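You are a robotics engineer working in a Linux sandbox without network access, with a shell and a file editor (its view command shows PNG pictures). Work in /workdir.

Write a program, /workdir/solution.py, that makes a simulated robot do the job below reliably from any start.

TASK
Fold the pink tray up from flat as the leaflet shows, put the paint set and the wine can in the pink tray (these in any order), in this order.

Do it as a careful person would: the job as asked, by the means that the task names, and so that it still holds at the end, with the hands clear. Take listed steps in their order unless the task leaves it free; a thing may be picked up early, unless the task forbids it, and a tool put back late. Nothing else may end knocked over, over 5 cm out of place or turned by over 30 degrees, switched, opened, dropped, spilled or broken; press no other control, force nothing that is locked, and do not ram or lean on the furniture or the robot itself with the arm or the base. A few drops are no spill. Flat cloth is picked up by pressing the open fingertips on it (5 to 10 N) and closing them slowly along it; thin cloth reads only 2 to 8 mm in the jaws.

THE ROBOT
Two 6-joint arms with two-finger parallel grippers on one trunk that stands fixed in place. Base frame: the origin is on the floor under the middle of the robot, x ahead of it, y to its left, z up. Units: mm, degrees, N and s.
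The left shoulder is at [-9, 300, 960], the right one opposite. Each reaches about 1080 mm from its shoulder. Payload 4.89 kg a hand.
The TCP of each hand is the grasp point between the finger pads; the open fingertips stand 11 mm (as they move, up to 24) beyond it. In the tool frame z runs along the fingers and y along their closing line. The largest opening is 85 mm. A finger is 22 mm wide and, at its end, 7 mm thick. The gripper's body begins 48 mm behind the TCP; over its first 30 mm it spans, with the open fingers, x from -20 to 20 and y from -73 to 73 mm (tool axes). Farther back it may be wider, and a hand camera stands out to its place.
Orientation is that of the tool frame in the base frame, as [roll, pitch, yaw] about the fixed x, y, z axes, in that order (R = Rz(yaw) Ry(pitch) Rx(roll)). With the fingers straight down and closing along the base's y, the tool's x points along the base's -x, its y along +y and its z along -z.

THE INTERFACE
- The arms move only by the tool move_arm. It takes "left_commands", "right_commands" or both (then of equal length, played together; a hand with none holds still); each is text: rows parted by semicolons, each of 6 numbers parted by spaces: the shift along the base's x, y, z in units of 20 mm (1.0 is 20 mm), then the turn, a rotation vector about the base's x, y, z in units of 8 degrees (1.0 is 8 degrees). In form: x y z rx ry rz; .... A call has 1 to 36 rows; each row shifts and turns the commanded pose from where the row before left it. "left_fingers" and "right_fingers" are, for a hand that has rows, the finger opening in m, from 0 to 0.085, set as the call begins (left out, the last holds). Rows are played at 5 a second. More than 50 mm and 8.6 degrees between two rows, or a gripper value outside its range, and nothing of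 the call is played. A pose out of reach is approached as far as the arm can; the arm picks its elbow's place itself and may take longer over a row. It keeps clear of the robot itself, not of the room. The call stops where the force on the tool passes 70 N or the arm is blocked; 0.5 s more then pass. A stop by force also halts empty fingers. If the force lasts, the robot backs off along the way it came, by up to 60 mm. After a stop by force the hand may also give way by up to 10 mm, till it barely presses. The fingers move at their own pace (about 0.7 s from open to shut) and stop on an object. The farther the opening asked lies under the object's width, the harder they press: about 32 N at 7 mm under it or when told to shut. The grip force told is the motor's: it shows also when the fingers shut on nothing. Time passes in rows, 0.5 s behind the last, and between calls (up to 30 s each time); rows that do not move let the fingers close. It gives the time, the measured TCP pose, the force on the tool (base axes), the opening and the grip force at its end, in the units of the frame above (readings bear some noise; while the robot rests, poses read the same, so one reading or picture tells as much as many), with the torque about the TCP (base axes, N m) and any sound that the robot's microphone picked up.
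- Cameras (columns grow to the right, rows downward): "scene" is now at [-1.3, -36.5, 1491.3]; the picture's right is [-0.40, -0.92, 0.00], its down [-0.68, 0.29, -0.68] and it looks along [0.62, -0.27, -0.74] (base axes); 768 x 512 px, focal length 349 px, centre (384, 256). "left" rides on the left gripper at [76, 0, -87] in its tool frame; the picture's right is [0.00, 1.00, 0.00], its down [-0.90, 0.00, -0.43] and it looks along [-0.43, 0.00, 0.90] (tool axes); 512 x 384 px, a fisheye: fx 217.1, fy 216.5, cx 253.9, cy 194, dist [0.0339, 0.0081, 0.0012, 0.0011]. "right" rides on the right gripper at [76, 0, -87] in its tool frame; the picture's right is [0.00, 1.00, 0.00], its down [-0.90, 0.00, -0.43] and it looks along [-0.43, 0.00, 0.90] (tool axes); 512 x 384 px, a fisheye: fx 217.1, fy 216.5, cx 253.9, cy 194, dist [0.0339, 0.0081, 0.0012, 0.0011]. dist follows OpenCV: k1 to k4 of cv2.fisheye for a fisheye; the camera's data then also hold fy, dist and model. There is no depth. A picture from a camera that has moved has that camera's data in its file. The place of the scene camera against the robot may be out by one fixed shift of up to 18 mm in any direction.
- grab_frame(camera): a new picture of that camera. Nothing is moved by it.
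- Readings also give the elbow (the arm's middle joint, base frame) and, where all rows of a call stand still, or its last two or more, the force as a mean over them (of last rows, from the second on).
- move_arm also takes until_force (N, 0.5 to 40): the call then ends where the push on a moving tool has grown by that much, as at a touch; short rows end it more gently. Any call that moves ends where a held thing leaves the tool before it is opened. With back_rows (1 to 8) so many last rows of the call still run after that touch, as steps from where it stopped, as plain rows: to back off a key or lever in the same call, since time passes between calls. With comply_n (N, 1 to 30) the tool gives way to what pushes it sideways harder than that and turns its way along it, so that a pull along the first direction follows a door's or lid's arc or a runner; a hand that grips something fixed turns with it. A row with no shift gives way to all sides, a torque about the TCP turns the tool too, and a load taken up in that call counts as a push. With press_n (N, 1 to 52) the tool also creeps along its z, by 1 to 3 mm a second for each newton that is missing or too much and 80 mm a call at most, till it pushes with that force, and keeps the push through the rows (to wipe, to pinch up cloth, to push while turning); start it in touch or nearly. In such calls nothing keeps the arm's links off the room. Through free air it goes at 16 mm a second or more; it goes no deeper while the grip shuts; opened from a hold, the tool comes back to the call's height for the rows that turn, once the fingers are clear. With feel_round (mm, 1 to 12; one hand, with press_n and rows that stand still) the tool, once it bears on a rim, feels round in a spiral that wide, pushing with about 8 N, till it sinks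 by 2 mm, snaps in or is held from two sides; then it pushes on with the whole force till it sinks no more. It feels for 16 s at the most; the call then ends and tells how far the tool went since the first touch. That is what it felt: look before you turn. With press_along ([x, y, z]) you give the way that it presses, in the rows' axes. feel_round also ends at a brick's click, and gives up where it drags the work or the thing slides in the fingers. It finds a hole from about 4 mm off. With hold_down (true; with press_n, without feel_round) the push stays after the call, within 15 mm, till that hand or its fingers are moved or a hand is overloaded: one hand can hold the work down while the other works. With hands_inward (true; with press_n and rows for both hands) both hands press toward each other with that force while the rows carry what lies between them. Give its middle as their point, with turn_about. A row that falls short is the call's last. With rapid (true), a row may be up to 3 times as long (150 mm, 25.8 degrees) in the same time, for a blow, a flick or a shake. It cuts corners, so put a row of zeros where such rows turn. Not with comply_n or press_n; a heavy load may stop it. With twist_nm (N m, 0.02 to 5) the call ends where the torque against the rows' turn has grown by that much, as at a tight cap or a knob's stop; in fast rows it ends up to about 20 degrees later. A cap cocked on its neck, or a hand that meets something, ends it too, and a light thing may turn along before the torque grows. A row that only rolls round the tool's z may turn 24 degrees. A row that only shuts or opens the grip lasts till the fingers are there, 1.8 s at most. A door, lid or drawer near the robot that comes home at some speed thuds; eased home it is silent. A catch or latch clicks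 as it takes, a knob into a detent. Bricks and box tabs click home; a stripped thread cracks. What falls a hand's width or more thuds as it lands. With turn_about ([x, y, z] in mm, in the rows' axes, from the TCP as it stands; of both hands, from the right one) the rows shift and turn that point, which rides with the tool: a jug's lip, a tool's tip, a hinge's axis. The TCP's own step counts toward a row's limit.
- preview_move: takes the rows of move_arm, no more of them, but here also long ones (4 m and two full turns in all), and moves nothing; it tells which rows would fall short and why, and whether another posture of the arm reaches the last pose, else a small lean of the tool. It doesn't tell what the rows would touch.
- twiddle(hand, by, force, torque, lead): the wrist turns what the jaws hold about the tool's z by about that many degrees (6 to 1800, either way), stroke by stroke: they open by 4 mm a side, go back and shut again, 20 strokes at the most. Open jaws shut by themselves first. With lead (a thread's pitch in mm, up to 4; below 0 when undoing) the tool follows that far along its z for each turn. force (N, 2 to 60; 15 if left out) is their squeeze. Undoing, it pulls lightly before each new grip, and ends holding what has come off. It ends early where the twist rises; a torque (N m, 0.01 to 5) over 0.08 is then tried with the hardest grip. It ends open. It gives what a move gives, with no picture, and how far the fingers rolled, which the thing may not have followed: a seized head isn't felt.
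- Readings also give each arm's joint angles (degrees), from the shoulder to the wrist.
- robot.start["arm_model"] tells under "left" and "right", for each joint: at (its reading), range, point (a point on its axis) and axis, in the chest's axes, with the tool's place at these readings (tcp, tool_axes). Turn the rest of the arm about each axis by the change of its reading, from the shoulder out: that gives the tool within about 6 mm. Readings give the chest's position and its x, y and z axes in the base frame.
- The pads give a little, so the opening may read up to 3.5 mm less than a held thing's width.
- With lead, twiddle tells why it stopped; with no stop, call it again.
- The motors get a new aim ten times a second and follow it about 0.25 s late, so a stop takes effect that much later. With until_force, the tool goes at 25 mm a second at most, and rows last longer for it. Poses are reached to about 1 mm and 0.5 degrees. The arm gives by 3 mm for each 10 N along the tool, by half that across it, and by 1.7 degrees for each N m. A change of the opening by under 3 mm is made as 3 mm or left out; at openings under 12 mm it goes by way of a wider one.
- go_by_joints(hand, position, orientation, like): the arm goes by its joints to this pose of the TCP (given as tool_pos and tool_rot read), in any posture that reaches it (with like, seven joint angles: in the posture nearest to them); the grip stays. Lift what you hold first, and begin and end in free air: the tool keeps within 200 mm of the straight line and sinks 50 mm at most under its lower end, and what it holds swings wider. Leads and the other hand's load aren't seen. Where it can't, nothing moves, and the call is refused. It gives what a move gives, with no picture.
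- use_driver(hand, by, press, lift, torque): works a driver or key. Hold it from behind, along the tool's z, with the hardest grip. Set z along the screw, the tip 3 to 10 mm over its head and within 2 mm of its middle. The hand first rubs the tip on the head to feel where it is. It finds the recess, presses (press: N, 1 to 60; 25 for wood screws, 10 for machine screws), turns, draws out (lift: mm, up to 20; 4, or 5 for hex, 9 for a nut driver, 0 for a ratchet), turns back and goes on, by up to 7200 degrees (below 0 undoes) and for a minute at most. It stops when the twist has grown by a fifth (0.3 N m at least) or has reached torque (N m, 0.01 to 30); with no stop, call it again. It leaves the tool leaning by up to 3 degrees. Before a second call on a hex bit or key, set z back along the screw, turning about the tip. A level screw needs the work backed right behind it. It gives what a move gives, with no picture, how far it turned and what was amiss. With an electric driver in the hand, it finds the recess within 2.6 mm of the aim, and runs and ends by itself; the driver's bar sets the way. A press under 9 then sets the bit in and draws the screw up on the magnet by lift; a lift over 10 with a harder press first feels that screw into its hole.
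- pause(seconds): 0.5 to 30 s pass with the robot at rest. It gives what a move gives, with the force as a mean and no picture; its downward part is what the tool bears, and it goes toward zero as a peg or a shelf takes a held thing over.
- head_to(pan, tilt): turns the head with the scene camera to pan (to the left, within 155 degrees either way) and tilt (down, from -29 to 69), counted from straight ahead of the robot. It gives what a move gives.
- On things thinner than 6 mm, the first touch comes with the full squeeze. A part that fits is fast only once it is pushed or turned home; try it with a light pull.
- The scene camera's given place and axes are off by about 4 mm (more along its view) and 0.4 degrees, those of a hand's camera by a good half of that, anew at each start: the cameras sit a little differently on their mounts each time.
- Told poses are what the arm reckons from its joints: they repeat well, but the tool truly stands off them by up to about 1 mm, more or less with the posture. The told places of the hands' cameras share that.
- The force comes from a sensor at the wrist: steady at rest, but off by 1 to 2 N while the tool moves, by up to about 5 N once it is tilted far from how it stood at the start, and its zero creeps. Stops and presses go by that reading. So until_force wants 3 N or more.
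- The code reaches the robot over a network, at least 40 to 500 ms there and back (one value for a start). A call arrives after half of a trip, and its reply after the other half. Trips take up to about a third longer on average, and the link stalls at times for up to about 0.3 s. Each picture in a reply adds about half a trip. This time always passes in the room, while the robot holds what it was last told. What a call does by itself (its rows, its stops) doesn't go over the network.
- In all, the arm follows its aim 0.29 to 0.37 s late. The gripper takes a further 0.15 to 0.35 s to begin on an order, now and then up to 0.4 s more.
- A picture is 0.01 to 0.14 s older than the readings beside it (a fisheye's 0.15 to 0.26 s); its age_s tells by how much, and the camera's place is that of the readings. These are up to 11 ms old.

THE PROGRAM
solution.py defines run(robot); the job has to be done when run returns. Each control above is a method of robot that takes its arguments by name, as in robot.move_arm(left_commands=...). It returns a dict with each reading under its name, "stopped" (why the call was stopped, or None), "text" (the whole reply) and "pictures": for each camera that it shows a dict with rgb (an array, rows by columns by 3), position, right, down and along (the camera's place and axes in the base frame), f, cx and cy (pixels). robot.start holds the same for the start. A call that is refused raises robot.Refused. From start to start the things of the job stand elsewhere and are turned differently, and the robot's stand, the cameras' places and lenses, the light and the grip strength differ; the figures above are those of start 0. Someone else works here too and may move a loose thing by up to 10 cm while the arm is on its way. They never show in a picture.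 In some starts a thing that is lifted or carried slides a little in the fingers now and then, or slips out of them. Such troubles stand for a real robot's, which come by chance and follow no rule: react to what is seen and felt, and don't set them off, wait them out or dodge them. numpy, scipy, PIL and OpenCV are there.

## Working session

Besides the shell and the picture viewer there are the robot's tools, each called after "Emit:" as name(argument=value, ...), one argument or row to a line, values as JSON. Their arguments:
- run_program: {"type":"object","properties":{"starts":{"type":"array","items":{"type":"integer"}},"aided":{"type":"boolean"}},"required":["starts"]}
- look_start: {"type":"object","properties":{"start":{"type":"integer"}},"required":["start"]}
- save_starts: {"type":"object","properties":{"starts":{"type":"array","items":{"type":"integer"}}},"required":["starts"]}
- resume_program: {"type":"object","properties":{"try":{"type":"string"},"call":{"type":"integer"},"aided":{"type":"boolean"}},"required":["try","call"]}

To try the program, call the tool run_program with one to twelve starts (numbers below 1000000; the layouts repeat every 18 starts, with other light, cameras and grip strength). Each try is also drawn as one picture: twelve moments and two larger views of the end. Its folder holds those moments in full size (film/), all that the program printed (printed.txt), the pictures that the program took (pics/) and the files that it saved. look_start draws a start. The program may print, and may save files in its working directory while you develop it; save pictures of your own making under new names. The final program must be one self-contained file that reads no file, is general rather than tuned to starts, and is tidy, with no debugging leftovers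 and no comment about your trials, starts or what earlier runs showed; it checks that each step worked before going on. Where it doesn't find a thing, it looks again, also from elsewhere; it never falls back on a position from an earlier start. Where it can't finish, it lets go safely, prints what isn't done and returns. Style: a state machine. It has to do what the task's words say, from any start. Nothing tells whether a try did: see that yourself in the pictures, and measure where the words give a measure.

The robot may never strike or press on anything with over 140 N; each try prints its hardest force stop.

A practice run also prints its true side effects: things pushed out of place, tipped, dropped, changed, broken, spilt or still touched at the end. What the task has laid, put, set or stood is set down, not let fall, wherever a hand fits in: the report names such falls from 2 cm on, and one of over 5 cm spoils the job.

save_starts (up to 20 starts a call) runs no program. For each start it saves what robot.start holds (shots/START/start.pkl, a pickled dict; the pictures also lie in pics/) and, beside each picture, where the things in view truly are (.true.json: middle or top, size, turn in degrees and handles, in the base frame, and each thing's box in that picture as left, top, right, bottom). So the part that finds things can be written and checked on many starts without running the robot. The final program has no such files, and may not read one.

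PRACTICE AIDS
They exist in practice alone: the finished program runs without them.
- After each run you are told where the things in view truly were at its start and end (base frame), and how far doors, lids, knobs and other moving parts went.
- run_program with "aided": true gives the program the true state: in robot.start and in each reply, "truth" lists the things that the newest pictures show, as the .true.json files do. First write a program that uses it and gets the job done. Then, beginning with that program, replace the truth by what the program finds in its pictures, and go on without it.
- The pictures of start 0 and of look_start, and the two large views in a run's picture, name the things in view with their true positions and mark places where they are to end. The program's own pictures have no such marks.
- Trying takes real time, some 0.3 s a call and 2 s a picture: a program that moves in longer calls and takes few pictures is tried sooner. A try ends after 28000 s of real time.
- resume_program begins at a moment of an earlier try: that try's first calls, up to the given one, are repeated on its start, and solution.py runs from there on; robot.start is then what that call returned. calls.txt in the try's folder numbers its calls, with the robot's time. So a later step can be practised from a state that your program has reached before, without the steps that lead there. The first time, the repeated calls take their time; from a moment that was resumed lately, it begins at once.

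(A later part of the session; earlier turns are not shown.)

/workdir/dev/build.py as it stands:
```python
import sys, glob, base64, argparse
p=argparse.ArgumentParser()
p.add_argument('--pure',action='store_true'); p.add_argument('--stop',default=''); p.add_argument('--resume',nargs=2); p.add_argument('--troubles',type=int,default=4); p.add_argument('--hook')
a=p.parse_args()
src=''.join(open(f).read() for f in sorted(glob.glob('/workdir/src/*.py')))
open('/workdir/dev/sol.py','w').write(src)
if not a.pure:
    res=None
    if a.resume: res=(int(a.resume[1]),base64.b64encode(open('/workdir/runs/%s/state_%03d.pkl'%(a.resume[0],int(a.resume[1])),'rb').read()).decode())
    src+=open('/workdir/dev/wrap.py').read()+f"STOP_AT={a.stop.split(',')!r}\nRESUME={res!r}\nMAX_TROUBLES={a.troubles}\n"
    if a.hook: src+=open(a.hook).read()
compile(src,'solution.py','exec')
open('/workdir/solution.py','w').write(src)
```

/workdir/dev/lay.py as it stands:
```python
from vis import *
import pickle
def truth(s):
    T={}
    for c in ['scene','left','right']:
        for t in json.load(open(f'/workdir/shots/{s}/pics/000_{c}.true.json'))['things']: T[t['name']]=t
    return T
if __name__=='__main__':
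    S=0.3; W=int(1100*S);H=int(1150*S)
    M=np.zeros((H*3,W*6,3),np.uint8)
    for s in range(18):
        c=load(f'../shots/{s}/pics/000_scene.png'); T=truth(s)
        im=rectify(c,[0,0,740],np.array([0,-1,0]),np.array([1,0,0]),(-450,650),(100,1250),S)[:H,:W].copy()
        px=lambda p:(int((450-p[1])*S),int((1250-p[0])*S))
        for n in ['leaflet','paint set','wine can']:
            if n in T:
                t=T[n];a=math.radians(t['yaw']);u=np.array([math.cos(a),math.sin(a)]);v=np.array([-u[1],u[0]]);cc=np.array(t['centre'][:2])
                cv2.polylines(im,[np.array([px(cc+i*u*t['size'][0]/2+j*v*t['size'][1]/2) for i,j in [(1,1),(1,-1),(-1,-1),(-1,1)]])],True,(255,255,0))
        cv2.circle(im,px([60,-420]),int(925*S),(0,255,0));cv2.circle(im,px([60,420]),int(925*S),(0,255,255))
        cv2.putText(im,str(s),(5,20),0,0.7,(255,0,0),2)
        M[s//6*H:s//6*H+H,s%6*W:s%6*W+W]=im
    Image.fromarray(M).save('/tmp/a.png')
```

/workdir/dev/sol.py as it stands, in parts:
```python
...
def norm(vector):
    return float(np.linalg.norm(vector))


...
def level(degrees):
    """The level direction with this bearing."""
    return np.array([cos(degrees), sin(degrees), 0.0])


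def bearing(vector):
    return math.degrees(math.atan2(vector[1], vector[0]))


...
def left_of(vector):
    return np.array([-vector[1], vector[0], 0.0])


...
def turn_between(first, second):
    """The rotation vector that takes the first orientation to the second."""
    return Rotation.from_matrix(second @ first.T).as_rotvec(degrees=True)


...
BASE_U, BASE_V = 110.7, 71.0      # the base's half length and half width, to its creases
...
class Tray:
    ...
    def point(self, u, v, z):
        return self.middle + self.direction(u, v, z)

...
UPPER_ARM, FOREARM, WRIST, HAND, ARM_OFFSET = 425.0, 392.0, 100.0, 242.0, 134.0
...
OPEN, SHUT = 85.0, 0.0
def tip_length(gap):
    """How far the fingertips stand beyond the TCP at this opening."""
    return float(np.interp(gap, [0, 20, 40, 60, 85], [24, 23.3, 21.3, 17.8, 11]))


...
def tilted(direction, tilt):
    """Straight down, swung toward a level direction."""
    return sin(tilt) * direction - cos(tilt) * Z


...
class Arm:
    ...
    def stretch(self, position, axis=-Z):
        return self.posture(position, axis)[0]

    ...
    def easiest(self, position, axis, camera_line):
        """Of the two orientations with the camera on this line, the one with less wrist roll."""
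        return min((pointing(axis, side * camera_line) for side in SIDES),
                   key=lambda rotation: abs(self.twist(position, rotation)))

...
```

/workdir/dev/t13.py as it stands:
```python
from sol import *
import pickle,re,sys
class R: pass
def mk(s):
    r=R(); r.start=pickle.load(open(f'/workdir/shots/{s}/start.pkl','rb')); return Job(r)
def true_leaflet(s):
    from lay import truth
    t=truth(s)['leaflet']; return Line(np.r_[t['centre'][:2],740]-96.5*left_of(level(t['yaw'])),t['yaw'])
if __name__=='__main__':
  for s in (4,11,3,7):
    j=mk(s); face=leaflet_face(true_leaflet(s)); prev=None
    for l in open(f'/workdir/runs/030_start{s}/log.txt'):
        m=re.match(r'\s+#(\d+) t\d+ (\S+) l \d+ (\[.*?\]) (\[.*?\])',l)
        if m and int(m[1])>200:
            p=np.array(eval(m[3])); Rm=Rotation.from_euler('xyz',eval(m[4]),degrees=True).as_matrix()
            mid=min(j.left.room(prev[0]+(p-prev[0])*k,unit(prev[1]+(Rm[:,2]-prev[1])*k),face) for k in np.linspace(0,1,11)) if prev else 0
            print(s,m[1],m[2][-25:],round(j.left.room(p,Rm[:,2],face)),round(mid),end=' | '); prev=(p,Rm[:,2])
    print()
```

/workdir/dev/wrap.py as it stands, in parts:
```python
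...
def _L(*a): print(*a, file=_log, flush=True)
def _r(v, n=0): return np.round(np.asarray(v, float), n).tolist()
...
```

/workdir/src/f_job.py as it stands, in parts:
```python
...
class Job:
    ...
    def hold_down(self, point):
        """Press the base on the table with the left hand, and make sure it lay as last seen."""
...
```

```bash
cd /workdir; cat src/b_view* src/c_tray* src/d_things*
```

```text
# ---------------------------------------------------------------------------------- pictures

class View:
    """A picture with its camera. The mount is a correction of the camera's told place."""

    def __init__(self, picture, mount=None):
        self.data = picture
        self.rgb = np.asarray(picture["rgb"], np.float32)
        self.mount = np.zeros(6) if mount is None else mount
        self.told_place = np.asarray(picture["position"], float)
        self.told_axes = np.column_stack([picture[key] for key in ("right", "down", "along")])
        self.fisheye = picture.get("model") == "fisheye"
        smooth = cv2.GaussianBlur(self.rgb, (0, 0), 0.7)
        red, green, blue = np.moveaxis(smooth + 10, 2, 0)
        self.dark = smooth.max(2) < 70
        magenta = np.log(red * blue / green ** 2)
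        magenta -= np.percentile(magenta[~self.dark], 35) if (~self.dark).any() else 0
        burnt = np.clip((green - 215) / 35, 0, 1) * np.clip((red - 252) / 8, 0, 1)
        self.pink = np.clip((magenta + 0.25 * burnt - 0.08) / 0.14, 0, 1) * ~self.dark
        self.pink = self.pink.astype(np.float32)
        self.vote = (2 * self.pink - 1) * ~self.dark

    @property
    def place(self):
        return self.told_place + self.told_axes @ self.mount[:3]

    def project(self, points):
        """The pixels at which points of the base frame are seen."""
        seen = (points - self.place) @ (self.told_axes @ turned(self.mount[3:]))
        across, depth = seen[..., :2], seen[..., 2:]
        if self.fisheye:
            radius = np.linalg.norm(across, axis=-1, keepdims=True) + 1e-9
            angle = np.arctan2(radius, depth)
            across = across / radius * angle * np.polyval([*self.data["dist"][::-1], 1], angle ** 2)
        else:
            across = across / np.maximum(depth, 1.0)
        focal = [self.data["f"], self.data.get("fy", self.data["f"])]
        return np.clip(across * focal + [self.data["cx"], self.data["cy"]] - 0.5, -4000, 4000)

    def at(self, image, points):
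        """What an image of this view shows at a grid of points; zero outside the picture."""
        return sample(image, self.project(points))

    def silhouette(self, outlines, scale=1):
        """The mask of the pixels that these outlines cover."""
        mask = np.zeros([scale * n for n in self.dark.shape], np.uint8)
        pixels = (self.project(np.vstack(outlines)) + 0.5) * scale - 0.5
        for part in np.split(pixels, np.cumsum([len(o) for o in outlines])[:-1]):
            cv2.fillPoly(mask, [np.round(part * 8).astype(np.int32)], 1, shift=3)
        return mask


def sample(image, pixels):
    pixels = np.asarray(pixels, np.float32)
    return cv2.remap(np.asarray(image, np.float32), pixels[..., 0], pixels[..., 1], cv2.INTER_LINEAR)


class Grid:
    """A square of points in a level plane; columns run along x and rows along y."""

    def __init__(self, middle, half, step):
        self.step = step
        count = int(half / step)
        self.corner = np.asarray(middle, float) - count * step * (X + Y)
        ticks = np.arange(2 * count + 1) * step
        self.points = self.corner + ticks[None, :, None] * X + ticks[:, None, None] * Y

    def cells(self, points):
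        return (np.asarray(points) - self.corner)[..., :2] / self.step


# ---------------------------------------------------------------------------------- the tray

BASE_U, BASE_V = 110.7, 71.0      # the base's half length and half width, to its creases
WALL_U, WALL_HEIGHT = 108.3, 52.3
OUTER, STRIP, INNER = 52.2, 4.8, 51.3    # the three panels of an end wall
MID_CARD = 0.75
BLANK_RADIUS = 230.0

X_AT, Y_AT, Z_AT, YAW = range(4)
PLACE = [X_AT, Y_AT, YAW]
WALL = {-1: 4, 1: 5}
EAR = {(-1, -1): 6, (-1, 1): 7, (1, -1): 8, (1, 1): 9}
END = {-1: [10, 11, 12], 1: [13, 14, 15]}


def rectangle(length, half_width):
    return [(0, -half_width), (length, -half_width), (length, half_width), (0, half_width)]


EAR_SHAPE = [(0, 2), (67.7, 2), (67.7, 34), (43.7, 49), (0, 50.7)]
END_SHAPES = [rectangle(OUTER, 71.5), rectangle(STRIP, 69),
              [(0, -69), (INNER, -67), (INNER, 67), (0, 69)]]
SIDE_SHAPES = [rectangle(WALL_HEIGHT, WALL_U), EAR_SHAPE, EAR_SHAPE, *END_SHAPES]
PANEL_SHAPES = [rectangle(2 * BASE_U, BASE_V)] + 2 * SIDE_SHAPES
COARSE_PANELS = [along_outline(shape, 30) for shape in PANEL_SHAPES]
FINE_PANELS = [along_outline(shape, 6) for shape in PANEL_SHAPES]


class Tray:
    """The card as hinged panels: where its base lies and how far each crease is folded.

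    Its axis u runs along the base, v across it; the state is indexed by the tables above.
    """

    def __init__(self, state):
        self.state = np.array(state, float)
        self.middle = self.state[:3]
        self.u = level(self.state[YAW])
        self.v = left_of(self.u)

    @classmethod
    def flat(cls, middle, yaw):
        return cls([*middle, yaw] + [0] * 12)

    def changed(self, indices, values):
        state = self.state.copy()
        state[indices] = values
        return Tray(state)

    def moved(self, middle, turn=0.0):
        return self.changed(PLACE, [*middle[:2], self.state[YAW] + turn])

    def direction(self, u, v, z):
        return u * self.u + v * self.v + z * Z

    def point(self, u, v, z):
        return self.middle + self.direction(u, v, z)

    def outlines(self, shapes=COARSE_PANELS):
        """The outlines of all panels, in the base frame."""
        frames = [(self.point(-BASE_U, 0, MID_CARD), self.u, self.v)]
        for side in SIDES:
            angle = self.state[WALL[side]]
            hinge = self.point(0, side * BASE_V, MID_CARD)
            up = self.direction(0, side * cos(angle), sin(angle))
            inward = self.direction(0, -side * sin(angle), cos(angle))
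            frames.append((hinge, up, self.u))
            for end in SIDES:
                ear = self.state[EAR[end, side]]
                frames.append((hinge + end * WALL_U * self.u,
                               end * cos(ear) * self.u + sin(ear) * inward, up))
            hinge = self.point(side * BASE_U, 0, MID_CARD)
            for angle, length in zip(np.cumsum(self.state[END[side]]), (OUTER, STRIP, INNER)):
                onward = self.direction(side * cos(angle), 0, sin(angle))
                frames.append((hinge, onward, self.v))
                hinge = hinge + length * onward
        return [origin + shape @ [a, b] for shape, (origin, a, b) in zip(shapes, frames)]

    def overlap(self, view):
        """How many more pink pixels than others the model covers."""
        return float(view.vote[view.silhouette(self.outlines()) > 0].sum())


def search_tray(view, guess, reach, turns):
    """The best place for the guessed shape within a reach, and its score (1 is a full match)."""
    step, half = 5, 270
    area, patch = Grid(guess.middle, reach + half, step), Grid(guess.middle, half, step)
    votes = view.at(view.vote, area.points)
    pixels = view.project(patch.points)
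    best = (-1.0, guess)
    for turn in turns:
        tray = guess.moved(guess.middle, turn)
        inside = np.zeros(pixels.shape[:2], np.uint8)
        for outline in tray.outlines():
            fall = (view.place[2] - tray.middle[2]) / (view.place[2] - outline[:, 2:])
            shadow = view.place + (outline - view.place) * fall
            cv2.fillPoly(inside, [np.round(patch.cells(shadow)).astype(np.int32)], 1)
        around = cv2.dilate(inside, np.ones((9, 9), np.uint8)) - inside
        template = np.float32(inside / inside.sum() - around / around.sum()) / 2
        _, score, _, (column, row) = cv2.minMaxLoc(cv2.matchTemplate(votes, template, cv2.TM_CCORR))
        if score > best[0]:
            best = (score, tray.moved(area.points[row + half // step, column + half // step]))
    return best


def scan_creases(view, tray, creases):
    """Try each of these creases over its whole range, in case it is far from the guess."""
    for crease in creases:
        margin = 0.004 * view.silhouette(tray.outlines()).sum()
        options = [tray.changed(crease, angle) for angle in range(-48, 105, 8)]
        scores = [option.overlap(view) for option in options]
        if max(scores) > tray.overlap(view) + margin:
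            tray = options[int(np.argmax(scores))]
    return tray


def match_edges(view, tray, reach):
    """Pair the points of the model's silhouette with the nearest border of the pink.

    Gives the points' numbers, the border's pixels, its normals and the count of points in view.
    """
    outlines = tray.outlines(FINE_PANELS)
    pixels = [view.project(outline) for outline in outlines]
    tangents = np.vstack([np.roll(p, -1, 0) - np.roll(p, 1, 0) for p in pixels])
    pixels = np.vstack(pixels)
    normals = tangents[:, ::-1] * [1, -1] / (np.linalg.norm(tangents, axis=1, keepdims=True) + 1e-9)

    def profile(image, offsets, scale=1):
        spots = pixels[:, None] + np.asarray(offsets)[:, None] * normals[:, None]
        return sample(image, (spots + 0.5) * scale - 0.5)

    mask = view.silhouette(outlines, 3)
    sides = profile(mask, [-1.2, 1.2], 3)
    normals *= np.where(sides[:, :1] > sides[:, 1:], 1, -1)
    rim = (profile(mask, [-1.2], 3)[:, 0] > 0.9) & (profile(mask, [1.2, 4], 3).max(1) < 0.1)
    rim &= profile(~view.dark, [-4, 0, 4]).min(1) > 0.9

    offsets = np.arange(-reach, reach + 0.1, 0.5)
    inside = sum(profile(view.pink, offsets - d) for d in (0.5, 1.5, 2.5)) / 3
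    outside = sum(profile(view.pink, offsets + d) for d in (0.5, 1.5, 2.5)) / 3
    drop = (inside - outside) * (profile(~view.dark, offsets + 3) > 0.9)
    peak = (drop - 0.3 * np.abs(offsets) / reach).argmax(1)
    weights = np.maximum(drop, 0) ** 4 * (np.abs(offsets - offsets[peak, None]) <= 2)
    shift = (weights * offsets).sum(1) / (weights.sum(1) + 1e-9)
    found = np.flatnonzero(rim & (drop[np.arange(len(peak)), peak] > 0.4))
    return found, (pixels + shift[:, None] * normals)[found], normals[found], int(rim.sum())


def fit_tray(views, guess, free, mount=None):
    """Fit the free parts of the tray's state to the views, and a mount that they share if given.

    Gives the tray and the share of its visible silhouette that lies on a pink border.
    """
    count = len(free)
    slack = [30.0 if index < YAW else 15.0 for index in free] + [0.5]
    prior = np.r_[guess.state[free], 0.0]
    values = prior.copy()
    if mount is not None:
        slack += [2.5] * 3 + [0.25] * 3 if views[0].fisheye else [10.0] * 3 + [0.4] * 3
        prior, values = np.r_[prior, np.zeros(6)], np.r_[values, mount]

    def apply(values):
        if mount is not None:
            mount[:] = values[count + 1:]
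        return guess.changed(free, values[:count])

    def misses(values):
        points = np.vstack(apply(values).outlines(FINE_PANELS))
        return np.concatenate([((view.project(points[found]) - border) * normals).sum(1) + values[count]
                               for view, (found, border, normals, _) in zip(views, matches)])

    def residuals(values):
        return np.r_[misses(values), 2 * (values - prior) / slack]

    for reach in (14, 8, 4, 3):
        matches = [match_edges(view, apply(values), reach) for view in views]
        if sum(len(match[0]) for match in matches) < 30:
            return guess, 0.0
        values = least_squares(residuals, values, loss="soft_l1", f_scale=reach / 5,
                               x_scale=slack, max_nfev=8).x
    good = (np.abs(misses(values)) < 1.5).sum()
    return apply(values), good / sum(match[3] for match in matches)


def find_blank(view):
    """The flat blank anywhere before the robot, on a table of any usual height, or None."""
    score, tray = max((search_tray(view, Tray.flat([700, -100, height], 0), 500, range(-90, 90, 6))
                       for height in range(620, 901, 70)), key=lambda found: found[0])
    if score < 0.45:
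        return None
    tray, match = fit_tray([view], tray, PLACE + [Z_AT])
    tray, match = fit_tray([view], tray, PLACE + [Z_AT])
    return tray if match > 0.6 else None


# ---------------------------------------------------------------------------------- the table

PAINT_SIZE = (102.0, 35.0, 36.0)
CAN_RADIUS, CAN_HEIGHT = 26.5, 95.0
LEAFLET_SIZE = (420.0, 153.0, 265.0)    # its length, how far it leans back, and its height


class Line:
    """A level line through a point; its left side is the one that offset counts as positive."""

    def __init__(self, point, direction):
        self.point = point
        self.direction = direction
        self.along = level(direction)
        self.left = left_of(self.along)

    def offset(self, points):
        return (points - self.point) @ self.left

    def at(self, along, left):
        return self.point + along * self.along + left * self.left


def find_line(views, middle, directions, offsets, length, shifts):
    """The straight colour step in the table's plane that all views agree on, and its strength.

    It is a length long, lies an offset to the left of the middle and a shift along itself.
    """
    grid = Grid(middle, 700, 2)
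    maps = []
    for view in views:
        usable = (~view.dark) & (cv2.dilate(view.pink, np.ones((5, 5))) < 0.5)
        maps.append(view.at(np.dstack([np.log(view.rgb + 10), usable]), grid.points))
    window = int(length / 10)
    along = np.arange(shifts[0] - length / 2, shifts[1] + length / 2 + 1, 10)

    def strongest(direction, across):
        line = Line(middle, direction)
        cells = grid.cells(line.at(along[None, :, None], across[:, None, None]))
        scores = []
        for image in maps:
            near, far = (sample(image, cells + side * 3.5 * line.left[:2] / grid.step) for side in SIDES)
            seen = np.minimum(near[..., 3], far[..., 3]) > 0.99
            change = (far - near)[..., :3]
            change = 3 * change - 2 * change.mean(2, keepdims=True)
            change *= np.minimum(1, 0.3 / (np.linalg.norm(change, axis=2, keepdims=True) + 1e-9))
            total = np.cumsum(np.dstack([change * seen[..., None], seen]), 1)
            total = total[:, window:] - total[:, :-window]
            scores.append(np.linalg.norm(total[..., :3], axis=2) / (0.6 * total[..., 3] + 0.4 * window))
        score = cv2.GaussianBlur(np.prod(scores, 0) ** (1 / len(scores)), (1, 5), 0)
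        row, column = np.unravel_index(score.argmax(), score.shape)
        return score[row, column], direction, across[row], along[column] + length / 2

    _, direction, offset, _ = max(strongest(d, np.arange(*offsets, 2.0)) for d in directions)
    score, direction, offset, shift = max(strongest(direction + d, offset + np.arange(-12, 12.0))
                                          for d in np.arange(-1, 1.1, 0.25))
    return Line(Line(middle, direction).at(shift, offset), direction), score


def find_table_edge(views, middle):
    """The table's edge to the right of the tray, or None."""
    edge, strength = find_line(views, middle, range(-65, 46), (-420, -30), 800, (0, 0))
    return edge if strength > 0.07 else None


def find_leaflet(views, middle, edge):
    """The foot of the leaflet, which leans back to the left of the tray, or None."""
    directions = edge.direction + np.arange(-35, 36)
    foot, strength = find_line(views, middle, directions, (100, 480), LEAFLET_SIZE[0], (-330, 330))
    return foot if strength > 0.1 else None


def leaflet_face(foot):
    """Points all over the leaflet's face."""
    length, depth, height = LEAFLET_SIZE
    return np.array([foot.at(along, rise * depth) + rise * height * Z
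                     for along in np.linspace(-length / 2, length / 2, 29)
                     for rise in np.linspace(0, 1, 20)])


def find_paint_set(view, near, reach):
    """The paint set's foot and long axis, by the red, yellow and blue dots on its top, or None."""
    grid = Grid(near + PAINT_SIZE[2] * Z, reach + 40, 2 if reach > 200 else 1)
    picture = cv2.GaussianBlur(view.at(view.rgb, grid.points), (0, 0), 3 / grid.step)
    red, green, blue = np.moveaxis(picture, 2, 0)
    dots = {-23.3: red - np.maximum(green, blue), 0: np.minimum(red, green) - blue,
            23.3: blue - np.maximum(red, green)}
    for place, colour in dots.items():
        around = cv2.blur(colour, (int(24 / grid.step),) * 2)
        dots[place] = np.maximum(np.minimum(colour, 2 * (colour - around)), 0)
    brightness = picture.min(2)

    def shifted(image, vector):
        matrix = np.float32([[1, 0, -vector[0] / grid.step], [0, 1, -vector[1] / grid.step]])
        return cv2.warpAffine(image, matrix, image.shape[::-1])

    best = (0.0, None, None)
    for direction in range(0, 360, 3):
        axis = level(direction)
        score = np.cbrt(math.prod(shifted(colour, place * axis) for place, colour in dots.items()))
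        _, peak, _, (column, row) = cv2.minMaxLoc(score)
        if peak < 14:
            continue
        for row, column in zip(*np.nonzero((score == cv2.dilate(score, np.ones((7, 7)))) & (score > 14))):
            top = grid.points[row, column] + 7.5 * left_of(axis)
            blank = [top + a * axis + b * left_of(axis) for a in (-42, 42) for b in (-10, 0, 10)]
            white = sample(brightness, grid.cells([blank])).mean() / 255
            rank = white ** 4 * score[row, column] ** 0.5
            if rank > best[0]:
                best = (rank, top - PAINT_SIZE[2] * Z, direction)
    return best[1:] if best[0] else None


def paint_set_outline(foot, direction):
    line = Line(foot, direction)
    return along_outline([line.at(along - PAINT_SIZE[0] / 2, left)
                          for along, left in rectangle(PAINT_SIZE[0], PAINT_SIZE[1] / 2)], 10)


def wine_red(view):
    red, green, blue = np.moveaxis(cv2.GaussianBlur(view.rgb, (0, 0), 0.6) + 5, 2, 0)
    colour = np.log(red / green) - 1.5 * np.maximum(0, np.log(green / blue) - 0.15)
    return np.clip((colour - 0.2) / 0.45, 0, 1) * np.clip((red - green) / 15, 0, 1)


def find_can(view, near, reach):
    """The foot of the standing can, by the dark red band round its lower part, or None."""
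    red = wine_red(view)
    coarse = Grid(near + 21 * Z, reach + 30, 3)
    count, _, sizes, middles = cv2.connectedComponentsWithStats(np.uint8(view.at(red, coarse.points) > 0.4))
    best = (0.33, None)
    for size, (column, row) in zip(sizes[1:, cv2.CC_STAT_AREA], middles[1:]):
        if not 15 < size < 900:
            continue
        spot = coarse.points[int(row), int(column)] - 21 * Z
        facing = bearing(view.place - spot)

        def ring(radius, heights, angles):
            return [radius * level(facing + a) + h * Z for a in angles for h in heights]

        front = range(-60, 61, 15)
        parts = [(1.0, ring(CAN_RADIUS, (17.5, 21, 24.5), front)),
                 (-0.7, ring(CAN_RADIUS, (12.5, 9), front)),
                 (-0.5, ring(CAN_RADIUS + 5, (18, 24, 30), (-90, 90))),
                 (-0.5, ring(CAN_RADIUS, (62, 70), front))]
        feet = Grid(spot - 15 * level(facing), 30, 1).points.reshape(-1, 1, 3)
        score = sum(weight * view.at(red, feet + points).mean(1) for weight, points in parts)
        if score.max() > best[0]:
            best = (score.max(), feet[score > score.max() - 0.03].mean(0)[0])
    return best[1]


def can_top_shows(view, foot):
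    """Whether the bare metal top of a can that stands about here shows against the pink."""
    red, green, _ = np.moveaxis(view.rgb + 10, 2, 0)
    tops = Grid(foot + CAN_HEIGHT * Z, 22, 2).points.reshape(-1, 1, 3)
    ring = np.array([level(angle) for angle in range(0, 360, 10)])
    inside, outside = (view.at(np.log(red / green), tops + radius * ring) for radius in (18, 31))
    return np.percentile(outside - inside, 25, axis=1).max() > 0.12
```

```bash
cd /workdir; ls runs | tail -15; cut -c1-260 runs/033_start72/log.txt | head -80; cat dev/t18.py
```

```text
032_start63
032_start65
032_start71
033_start72
033_start74
033_start75
033_start76
033_start78
033_start80
033_start81
033_start82
033_start83
033_start84
033_start87
033_start89
STATE survey after call 0 t0
   #1 t3 survey/park_left/fly l 11 [479.9, 329.5, 1089.6] [-180.0, 0.0, 90.0] F [0.0, -0.0, 0.0] g 85.2 j6 -96  
   #2 t3 survey/scene_view/view grab_frame scene
      fit match 0.99
      fit match 0.99
   #3 t7 survey/view_from_above/fly r 11 [679.2, -341.0, 973.3] [-180.0, -0.0, 90.0] F [-0.0, 0.0, 0.0] g 85.2 j6 85  
   #4 t7 view_from_above/view/view grab_frame right
      fit match 0.98
   #5 t10 survey/view_from_above/fly r 11 [740.0, -290.3, 959.5] [-180.0, -0.0, -180.0] F [-0.0, -0.0, 0.0] g 85.2 j6 -0  
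   #6 t10 view_from_above/view/view grab_frame right
      fit match 0.99
   #7 t14 survey/view_from_above/fly r 11 [683.7, -232.1, 960.8] [180.0, 0.0, -90.0] F [0.0, -0.0, -0.0] g 85.2 j6 -85  
   #8 t14 view_from_above/view/view grab_frame right
      fit match 0.98
   #9 t16 survey/feel_table/fly r 5 [682.0, -288.4, 787.1] [-180.0, 0.0, -90.0] F [-0.0, 0.0, 0.0] g 0.0 j6 -90  
   #10 t18 survey/feel_table/probe r 15 [682.3, -288.4, 766.0] [-180.0, 0.0, -90.0] F [-0.0, 0.0, 1.0] g 0.0 j6 -90  STOP stopped in row 9 (right hand): the force on the tool changed by as much as was asked; the commanded pose now lies on the row's line, as fa
  TABLE 740.5
      fit match 0.98
   #11 t22 HOOK/survey/fly r 13 [562.1, -619.6, 980.9] [180.0, 0.0, -180.0] F [-0.0, 0.0, -0.0] g 85.2 j6 -36  
   #12 t22 survey/scene_view/view grab_frame scene
      fit match 0.99
  EDGE 1.3s ([522.0, -448.0, 740.0], np.float64(-45.25))
  LEAFLET 1.3s ([931.0, -163.0, 740.0], np.float64(-50.5)) true ([934.0, -170.0, 873.0], -50.0)
  PAINT 2.2s ([457.0, -98.0, 740.0], 213) true ([457.0, -98.0, 758.0], -148.0)
  CAN 0.1s [931.0, -572.0, 740.0] true ([930.0, -568.0, 787.0], 149.0)
STATE slide after call 12 t22
   #13 t30 look/view_from_above/fly r 10 [730.4, -259.1, 910.8] [-180.0, -0.0, -148.0] F [-0.0, 0.0, -0.0] g 85.2 j6 -30  
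   #14 t30 view_from_above/view/view grab_frame right
      fit match 0.97
  READ 0.1s [683.7, -288.6, 740.5, -57.8] [0, 0, 0, 0, 0, 0, 0, 0, 0, 0, 0, 0]
  TRUE      [683.0, -288.0, 741.0, -58.0] [0, 0, 0, 0, 0, 0, 0, 0, 0, 0, 0, 0]
  SHIFT 1.6s [0.0, 0.0, 0.0] PUSH [541.0, -378.0, 740.0, -58.0] cost 14
   #15 t34 slide/slide_fingers/fly r 7 [803.1, -213.6, 761.5] [180.0, 0.0, -148.0] F [0.0, -0.0, 0.0] g 85.2 j6 -27  
   #16 t36 slide/slide_fingers/probe r 8 [803.5, -213.6, 751.1] [-180.0, 0.0, -148.0] F [-0.0, -0.0, 1.0] g 85.2 j6 -27  STOP stopped in row 6 (right hand): the force on the tool changed by as much as was asked; the commanded pose now lies on the row's line, a
   #17 t41 slide/slide_fingers/move r 21 [653.5, -305.6, 751.0] [-180.0, 0.0, -148.0] F [1.0, 2.0, 3.0] g 85.2 j6 -34  
   #18 t42 slide/slide_fingers/move r 1 [655.4, -305.0, 762.1] [-180.0, 0.0, -148.0] F [0.0, -0.0, -1.0] g 85.2 j6 -34  
STATE slide after call 18 t42
   #19 t44 look/view_from_above/fly r 7 [588.2, -348.7, 910.1] [180.0, 0.0, -148.0] F [0.0, 0.0, -0.0] g 85.2 j6 -39  
   #20 t44 view_from_above/view/view grab_frame right
      fit match 0.96
  READ 0.1s [539.7, -378.7, 740.5, -57.9] [0, 0, 0, 0, 0, 0, 0, 0, 0, 0, 0, 0]
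  TRUE      [540.0, -378.0, 741.0, -58.0] [0, 0, 0, 0, 0, 0, 0, 0, 0, 0, 0, 0]
STATE walls after call 20 t44
   #21 t47 hold_down/stand_by/fly r 10 [397.2, -519.9, 909.5] [-180.0, -0.0, 135.0] F [0.0, 0.0, -0.0] g 85.2 j6 6  
   #22 t51 walls/hold_down/fly l 17 [552.0, -366.6, 842.4] [171.0, 2.0, 44.0] F [-0.0, 0.0, 0.0] g 0.0 j6 -86  
   #23 t51 hold_down/view/view grab_frame left
   #24 t53 walls/hold_down/move l 3 [553.0, -365.9, 791.7] [171.0, 2.0, 44.0] F [-0.0, 0.0, 0.0] g 0.0 j6 -86  
   #25 t55 walls/hold_down/probe l 7 [553.0, -366.2, 765.9] [171.0, 2.0, 44.0] F [-0.0, 0.0, 2.0] g 0.0 j6 -86  STOP stopped in row 7 (left hand): the force on the tool changed by as much as was asked; the commanded pose now lies on the row's line, as far alon
   #26 t56 walls/hold_down/move l 4 [552.7, -366.2, 765.2] [171.0, 2.0, 44.0] F [-5.0, 6.0, 24.0] g 0.0 j6 -86  
   #27 t56 hold_down/view/view grab_frame right
      fit match 0.94
      fit match 0.96
   #28 t59 walls/raise_flap/fly r 9 [372.6, -495.3, 854.8] [145.0, 2.0, 125.0] F [-1.0, -0.0, 0.0] g 0.0 j6 -18  
TROUBLE the right hand did not get to its place
   #29 t61 clear_hands/stand_by/fly r 7 [397.9, -519.6, 910.1] [-180.0, 0.0, 134.0] F [-0.0, 0.0, 0.0] g 84.9 j6 7  
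   #30 t63 clear_hands/let_go/move l 4 [546.9, -357.2, 819.4] [171.0, 2.0, 44.0] F [0.0, 0.0, -0.0] g 0.0 j6 -86  
   #31 t67 clear_hands/park_left/fly l 17 [480.4, 330.3, 1075.2] [-180.0, 0.0, 90.0] F [-0.0, 0.0, 0.0] g 0.0 j6 -96  
STATE walls after call 31 t67
   #32 t70 look/view_from_above/fly r 10 [587.6, -348.7, 909.8] [-180.0, -0.0, -148.0] F [-0.0, -0.0, -1.0] g 84.9 j6 -39  
   #33 t70 view_from_above/view/view grab_frame right
      fit match 0.95
  READ 0.2s [539.6, -378.7, 740.5, -58.0] [0, 0, 0, 0, -1, 0, 0, 0, 0, 0, 0, 0]
  TRUE      [540.0, -378.0, 741.0, -58.0] [0, 0, 0, 0, 0, 0, 0, 0, 0, 0, 0, 0]
   #34 t73 hold_down/stand_by/fly r 10 [397.5, -520.0, 909.3] [-180.0, 0.0, 134.0] F [0.0, 0.0, -0.0] g 84.9 j6 7  
   #35 t77 walls/hold_down/fly l 17 [552.9, -366.2, 842.5] [171.0, 2.0, 44.0] F [-0.0, 0.0, 0.0] g 0.0 j6 -86  
   #36 t78 walls/hold_down/move l 3 [553.0, -366.0, 792.5] [171.0, 2.0, 44.0] F [-0.0, 0.0, 0.0] g 0.0 j6 -86  
   #37 t80 walls/hold_down/probe l 7 [552.8, -366.0, 766.1] [171.0, 2.0, 44.0] F [-0.0, 0.0, 1.0] g 0.0 j6 -86  STOP stopped in row 7 (left hand): the force on the tool changed by as much as was asked; the commanded pose now lies on the row's line, as far alon
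   #38 t82 walls/hold_down/move l 4 [552.6, -366.1, 764.9] [171.0, 2.0, 44.0] F [-5.0, 6.0, 24.0] g 0.0 j6 -86  
   #39 t82 hold_down/view/view grab_frame right
      fit match 0.94
   #40 t84 walls/raise_flap/fly r 9 [373.3, -494.9, 855.4] [146.0, 2.0, 124.0] F [-0.0, 0.0, 0.0] g 0.0 j6 -16  
TROUBLE the right hand did not get to its place
   #41 t87 clear_hands/stand_by/fly r 7 [397.1, -519.6, 910.2] [180.0, 0.0, 134.0] F [0.0, 0.0, -0.0] g 85.2 j6 7  
   #42 t88 clear_hands/let_go/move l 4 [546.9, -356.5, 819.4] [171.0, 2.0, 44.0] F [-0.0, 0.0, -0.0] g 0.0 j6 -86  
   #43 t92 clear_hands/park_left/fly l 17 [480.4, 330.5, 1074.9] [-180.0, 0.0, 90.0] F [-0.0, -0.0, 0.0] g 0.0 j6 -96  
STATE walls after call 43 t92
   #44 t95 look/view_from_above/fly r 10 [587.3, -349.2, 909.3] [180.0, -0.0, -148.0] F [0.0, -0.0, 0.0] g 85.2 j6 -39  
   #45 t95 view_from_above/view/view grab_frame right
      fit match 0.95
  READ 0.3s [539.7, -378.2, 740.5, -58.0] [0, 0, 0, 0, -1, 0, 0, 0, 0, 0, 0, 0]
from t13 import *
from lay import truth
import time
EDGE={0:(521,-448,-45),1:(665,-235,-45),2:-348,3:-147,4:-197,5:-147,6:-347,7:-198,8:-147,9:-247,10:-247,11:-147,12:-297,13:-247,14:-297,15:-147,16:-297,17:-147}
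def setup(s):
    j=mk(s); T=truth(s); t=T['pink tray']
    j.tray=Tray.flat([*t['centre'][:2],740],wrap(t['yaw'],180))
    e=EDGE[s]; j.edge=Line(np.array([e[0],e[1],740.]),e[2]) if isinstance(e,tuple) else Line(np.array([700.,e,740]),0)
    j.leaflet=true_leaflet(s) if s else Line(np.array([934,-170,740.])-96.5*left_of(level(-50)),-50)
    j.can=np.r_[T['wine can']['centre'][:2],740]; j.paint_set=(np.r_[T['paint set']['centre'][:2],740],T['paint set']['yaw']); j.map_obstacles()
    return j
if __name__=='__main__':
  for s in range(18):
    j=setup(s); t0=time.time(); c0,p0,sp0=j.plan_push(j.tray); sh=j.best_start(); dt=time.time()-t0
    c,p,sp=j.plan_push(j.tray.moved(j.tray.middle+sh))
    r=lambda v:np.round(v).astype(int).tolist()
    t0=time.time(); g=j.plan_can_grip(); dt2=time.time()-t0
    print(s,r(j.tray.state[[0,1,3]]),'direct',round(c0),r(p0[-1].state[[0,1,3]]),'shift',r(sh[:2]),round(c),r(p[-1].state[[0,1,3]]),'clr',round(j.clearance(p[1:] or p)),'contact',round(sp@j.tray.u),'stn',r(j.station()[:2]),round(j.left_stretch(j.station())),'%.1fs'%dt,'| can',g[0].name,round(wrap(bearing(g[1])-bearing(j.can-g[0].base))),g[2],round(norm(g[3][:2])),g[3][2],round(g[0].room(j.can+g[3],tilted(g[1],g[2]),j.leaflet_points())),'%.1fs'%dt2)
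```

```bash
cd /workdir; ls runs/033_start72 | head -20; cat > dev/h2.py <<'EOF'
def HOOK(job, P):
    arm = job.right
    tray = job.tray
    job.hold_down(tray.point(0, 18, 0) if tray.v @ job.outward < 0 else tray.point(0, -18, 0))
    side = 1 if tray.v @ job.outward > 0 else -1
    def prev(poses):
        rows = [np.r_[(to[0] - start[0]) / 20, turn_between(start[1], to[1]) / 8] for start, to in zip([arm.aim] + poses, poses)]
        rep = job.link.robot.r.preview_move(right_commands="; ".join(" ".join(f"{v:.4f}" for v in row) for row in rows))
        return rep.get('text')
    middle = tray.middle
    for ob in (bearing(side * tray.v), -135, -125):
        out = level(ob)
        for tilt in (45, 35):
            rotation = arm.easiest(middle + BASE_V * out, tilted(-out, tilt), left_of(out))
            def tips(beyond, z): return middle + (BASE_V + beyond) * out + z * Z - tip_length(SHUT) * rotation[:, 2], rotation
            for spot in ((118, 80), (103, -30), (75, 60), (75, -30), (46, -32)):
                p = tips(*spot)
                w = p[0] - HAND * rotation[:, 2] - arm.base
                _L('PREV', round(ob), tilt, spot, _r(p[0]), 'wrist', _r(w), 'r %.0f' % norm(w[:2]), 'stretch %.0f' % arm.stretch(p[0], rotation[:, 2]), '|', prev([p])[:420].replace('\n', ' '))
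EOF
python dev/build.py --resume 033_start72 20 --hook dev/h2.py
```

```text
calls.txt
film
film.png
log.txt
pics
printed.txt
solution.py
state_000.pkl
state_012.pkl
state_018.pkl
state_020.pkl
state_031.pkl
state_043.pkl
state_055.pkl
state_067.pkl
```

Emit:
resume_program(
  try="033_start72",
  call=20,
  aided=true,
)

```text
start 72: the program ran to its end; ended at 60 s after 37 calls; force stops 0; side effects: kit tray is still touched; picture: runs/034_start72/film.png
truly, at the start (base frame, mm): pink tray middle [683.0, -288.0, 741.0], turned 122.0 degrees; paint set middle [457.0, -98.0, 758.0], turned -148.0 degrees; pink tray inside top [679.0, -291.0, 742.0], turned 122.0 degrees; wine can middle [930.0, -568.0, 787.0], turned 149.0 degrees; pink tray right inner wall middle [579.0, -125.0, 741.0], turned to -0.0 degrees (shut 90.0, open 0.0); pink tray right wall top middle [594.0, -149.0, 741.0], turned to -0.0 degrees (shut 90.0, open 0.0); pink tray right outer wall middle [609.0, -173.0, 741.0], turned to 0.0 degrees (shut 90.0, open 0.0); pink tray right front ear middle [688.0, -119.0, 741.0], turned to -0.0 degrees (shut 90.0, open 0.0); pink tray right back ear middle [527.0, -221.0, 741.0], turned to -0.0 degrees (shut 90.0, open 0.0); pink tray back wall middle [601.0, -340.0, 741.0], turned to -0.0 degrees (shut 90.0, open 0.0); pink tray left back ear middle [677.0, -458.0, 741.0], turned to -0.0 degrees (shut 90.0, open 0.0); pink tray front wall middle [765.0, -236.0, 741.0], turned to -0.0 degrees (shut 90.0, open 0.0); pink tray left outer wall middle [756.0, -404.0, 741.0], turned to 0.0 degrees (shut 90.0, open 0.0); pink tray left wall top middle [771.0, -428.0, 741.0], turned to -0.0 degrees (shut 90.0, open 0.0); leaflet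 middle [934.0, -170.0, 873.0], turned -50.0 degrees; pink tray left inner wall middle [786.0, -451.0, 741.0], turned to -0.0 degrees (shut 90.0, open 0.0)
truly, at the end (base frame, mm): pink tray middle [540.0, -378.0, 741.0], turned 122.0 degrees; paint set middle [457.0, -98.0, 758.0], turned -148.0 degrees; pink tray inside top [537.0, -380.0, 742.0], turned 122.0 degrees; wine can middle [930.0, -568.0, 787.0], turned 149.0 degrees; pink tray front wall middle [622.0, -326.0, 741.0], turned to 0.0 degrees (shut 90.0, open 0.0); pink tray back wall middle [458.0, -430.0, 741.0], turned to 0.0 degrees (shut 90.0, open 0.0); pink tray right outer wall middle [467.0, -262.0, 741.0], turned to 0.0 degrees (shut 90.0, open 0.0); pink tray left outer wall middle [613.0, -494.0, 741.0], turned to 0.0 degrees (shut 90.0, open 0.0); pink tray right front ear middle [546.0, -209.0, 741.0], turned to 0.1 degrees (shut 90.0, open 0.0); pink tray right wall top middle [452.0, -238.0, 741.0], turned to 0.0 degrees (shut 90.0, open 0.0); pink tray left front ear middle [696.0, -446.0, 741.0], turned to 0.1 degrees (shut 90.0, open 0.0); pink tray left wall top middle [628.0, -518.0, 741.0], turned to 0.0 degrees (shut 90.0, open 0.0); pink tray right back ear middle [384.0, -311.0, 741.0], turned to 0.0 degrees (shut 90.0, open 0.0); pink tray left back ear middle [534.0, -548.0, 741.0], turned to 0.0 degrees (shut 90.0, open 0.0); pink tray right inner wall middle [437.0, -215.0, 741.0], turned to 0.0 degrees (shut 90.0, open 0.0); pink tray left inner wall middle [643.0, -542.0, 741.0], turned to 0.0 degrees (shut 90.0, open 0.0)
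truly, parts that move: pink tray right inner wall turns from 90 (shut) to 0 (open) degrees: -0 at the start, -0 to -0 on the way, 0 at the end; pink tray right wall top turns from 90 (shut) to 0 (open) degrees: -0 at the start, -0 to -0 on the way, 0 at the end; pink tray right outer wall turns from 90 (shut) to 0 (open) degrees: 0 at the start, 0 to 0 on the way, 0 at the end; pink tray right front ear turns from 90 (shut) to 0 (open) degrees: -0 at the start, -0 to 0.1 on the way, 0.1 at the end; pink tray right back ear turns from 90 (shut) to 0 (open) degrees: -0 at the start, -0 to -0 on the way, 0 at the end; pink tray back wall turns from 90 (shut) to 0 (open) degrees: -0 at the start, -0 to -0 on the way, 0 at the end; pink tray left back ear turns from 90 (shut) to 0 (open) degrees: -0 at the start, -0 to -0 on the way, 0 at the end; pink tray front wall turns from 90 (shut) to 0 (open) degrees: -0 at the start, -0.1 to -0 on the way, 0 at the end
```

```bash
cd /workdir; grep -v '^   #' runs/034_start72/log.txt | cut -c1-520
```

```text
      fit match 0.93
      fit match 0.96
PREV -148 45 (118, 80) [365.0, -488.0, 837.0] wrist [160.0, -159.0, 49.0] r 226 stretch 123 | right hand would fall short: row 1 (row 1: the arm would meet the robot's body; short by 17.0 mm and 9.0 degrees; no clear posture reaches the last pose from here; it does with the tool turned by [1.0, 13.0, 8.0] degrees about the base axes)
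PREV -148 45 (103, -30) [378.0, -480.0, 727.0] wrist [173.0, -151.0, -61.0] r 230 stretch 96 | right hand would fall short: row 1 (row 1: the arm would meet the robot's body; short by 73.0 mm and 19.0 degrees; another posture of the arm reaches the last pose)
PREV -148 45 (75, 60) [402.0, -465.0, 817.0] wrist [197.0, -136.0, 29.0] r 239 stretch 110 | right hand would fall short: row 1 (row 1: the arm would meet the robot's body; short by 25.0 mm and 11.0 degrees; another posture of the arm reaches the last pose)
PREV -148 45 (75, -30) [402.0, -465.0, 727.0] wrist [197.0, -136.0, -61.0] r 239 stretch 109 | right hand would fall short: row 1 (row 1: the arm would meet the robot's body; short by 65.0 mm and 16.0 degrees; another posture of the arm reaches the last pose)
PREV -148 45 (46, -32) [426.0, -450.0, 725.0] wrist [221.0, -121.0, -63.0] r 252 stretch 128 | right hand would fall short: row 1 (row 1: the arm would meet the robot's body; short by 58.0 mm and 14.0 degrees; no clear posture reaches the last pose from here; it does with the tool turned by [1.0, 13.0, 8.0] degrees about the base axes)
PREV -148 35 (118, 80) [368.0, -486.0, 840.0] wrist [190.0, -140.0, 78.0] r 236 stretch 134 | right hand would fall short: row 1 (row 1: the arm would meet the robot's body; short by 10.0 mm and 5.0 degrees; no clear posture reaches the last pose from here; it does with the tool turned by [-8.0, 13.0, 0.0] degrees about the base axes)
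PREV -148 35 (103, -30) [381.0, -478.0, 730.0] wrist [203.0, -132.0, -32.0] r 242 stretch 105 | right hand would fall short: row 1 (row 1: the arm would meet the robot's body; short by 56.0 mm and 11.0 degrees; another posture of the arm reaches the last pose)
PREV -148 35 (75, 60) [404.0, -464.0, 820.0] wrist [227.0, -117.0, 58.0] r 255 stretch 132 | right hand would fall short: row 1 (row 1: the arm would meet the robot's body; short by 12.0 mm and 4.0 degrees; no clear posture reaches the last pose from here; it does with the tool turned by [-8.0, 13.0, 0.0] degrees about the base axes)
PREV -148 35 (75, -30) [404.0, -464.0, 730.0] wrist [227.0, -117.0, -32.0] r 255 stretch 121 | right hand would fall short: row 1 (row 1: the arm would meet the robot's body; short by 46.0 mm and 9.0 degrees; no clear posture reaches the last pose from here; it does with the tool turned by [-8.0, 13.0, 0.0] degrees about the base axes)
PREV -148 35 (46, -32) [429.0, -448.0, 728.0] wrist [251.0, -102.0, -34.0] r 271 stretch 142 | right hand would fall short: row 1 (row 1: the arm would meet the robot's body; short by 31.0 mm and 6.0 degrees; no clear posture reaches the last pose from here; it does with the tool turned by [-8.0, 13.0, 0.0] degrees about the base axes)
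PREV -135 45 (118, 80) [394.0, -524.0, 837.0] wrist [213.0, -225.0, 49.0] r 310 stretch 209 | every row is in reach
PREV -135 45 (103, -30) [405.0, -514.0, 727.0] wrist [224.0, -215.0, -61.0] r 310 stretch 189 | every row is in reach
PREV -135 45 (75, 60) [425.0, -494.0, 817.0] wrist [244.0, -195.0, 29.0] r 312 stretch 196 | every row is in reach
PREV -135 45 (75, -30) [425.0, -494.0, 727.0] wrist [244.0, -195.0, -61.0] r 312 stretch 189 | every row is in reach
PREV -135 45 (46, -32) [445.0, -473.0, 725.0] wrist [264.0, -174.0, -63.0] r 316 stretch 194 | every row is in reach
PREV -135 35 (118, 80) [396.0, -522.0, 840.0] wrist [238.0, -200.0, 78.0] r 311 stretch 210 | every row is in reach
PREV -135 35 (103, -30) [407.0, -511.0, 730.0] wrist [249.0, -190.0, -32.0] r 313 stretch 185 | every row is in reach
PREV -135 35 (75, 60) [427.0, -492.0, 820.0] wrist [269.0, -170.0, 58.0] r 318 stretch 203 | every row is in reach
PREV -135 35 (75, -30) [427.0, -492.0, 730.0] wrist [269.0, -170.0, -32.0] r 318 stretch 190 | every row is in reach
PREV -135 35 (46, -32) [447.0, -471.0, 728.0] wrist [289.0, -149.0, -34.0] r 325 stretch 198 | every row is in reach
PREV -125 45 (118, 80) [422.0, -547.0, 837.0] wrist [263.0, -268.0, 49.0] r 375 stretch 279 | every row is in reach
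PREV -125 45 (103, -30) [430.0, -535.0, 727.0] wrist [272.0, -255.0, -61.0] r 373 stretch 259 | every row is in reach
PREV -125 45 (75, 60) [446.0, -512.0, 817.0] wrist [288.0, -232.0, 29.0] r 370 stretch 262 | every row is in reach
PREV -125 45 (75, -30) [446.0, -512.0, 727.0] wrist [288.0, -232.0, -61.0] r 370 stretch 254 | every row is in reach
PREV -125 45 (46, -32) [463.0, -488.0, 725.0] wrist [305.0, -209.0, -63.0] r 369 stretch 252 | every row is in reach
PREV -125 35 (118, 80) [423.0, -545.0, 840.0] wrist [284.0, -238.0, 78.0] r 371 stretch 272 | every row is in reach
PREV -125 35 (103, -30) [432.0, -532.0, 730.0] wrist [292.0, -226.0, -32.0] r 370 stretch 248 | every row is in reach
PREV -125 35 (75, 60) [448.0, -510.0, 820.0] wrist [308.0, -203.0, 58.0] r 369 stretch 260 | every row is in reach
PREV -125 35 (75, -30) [448.0, -510.0, 730.0] wrist [308.0, -203.0, -32.0] r 369 stretch 247 | every row is in reach
PREV -125 35 (46, -32) [465.0, -486.0, 728.0] wrist [325.0, -179.0, -34.0] r 371 stretch 248 | every row is in reach
END t56
```

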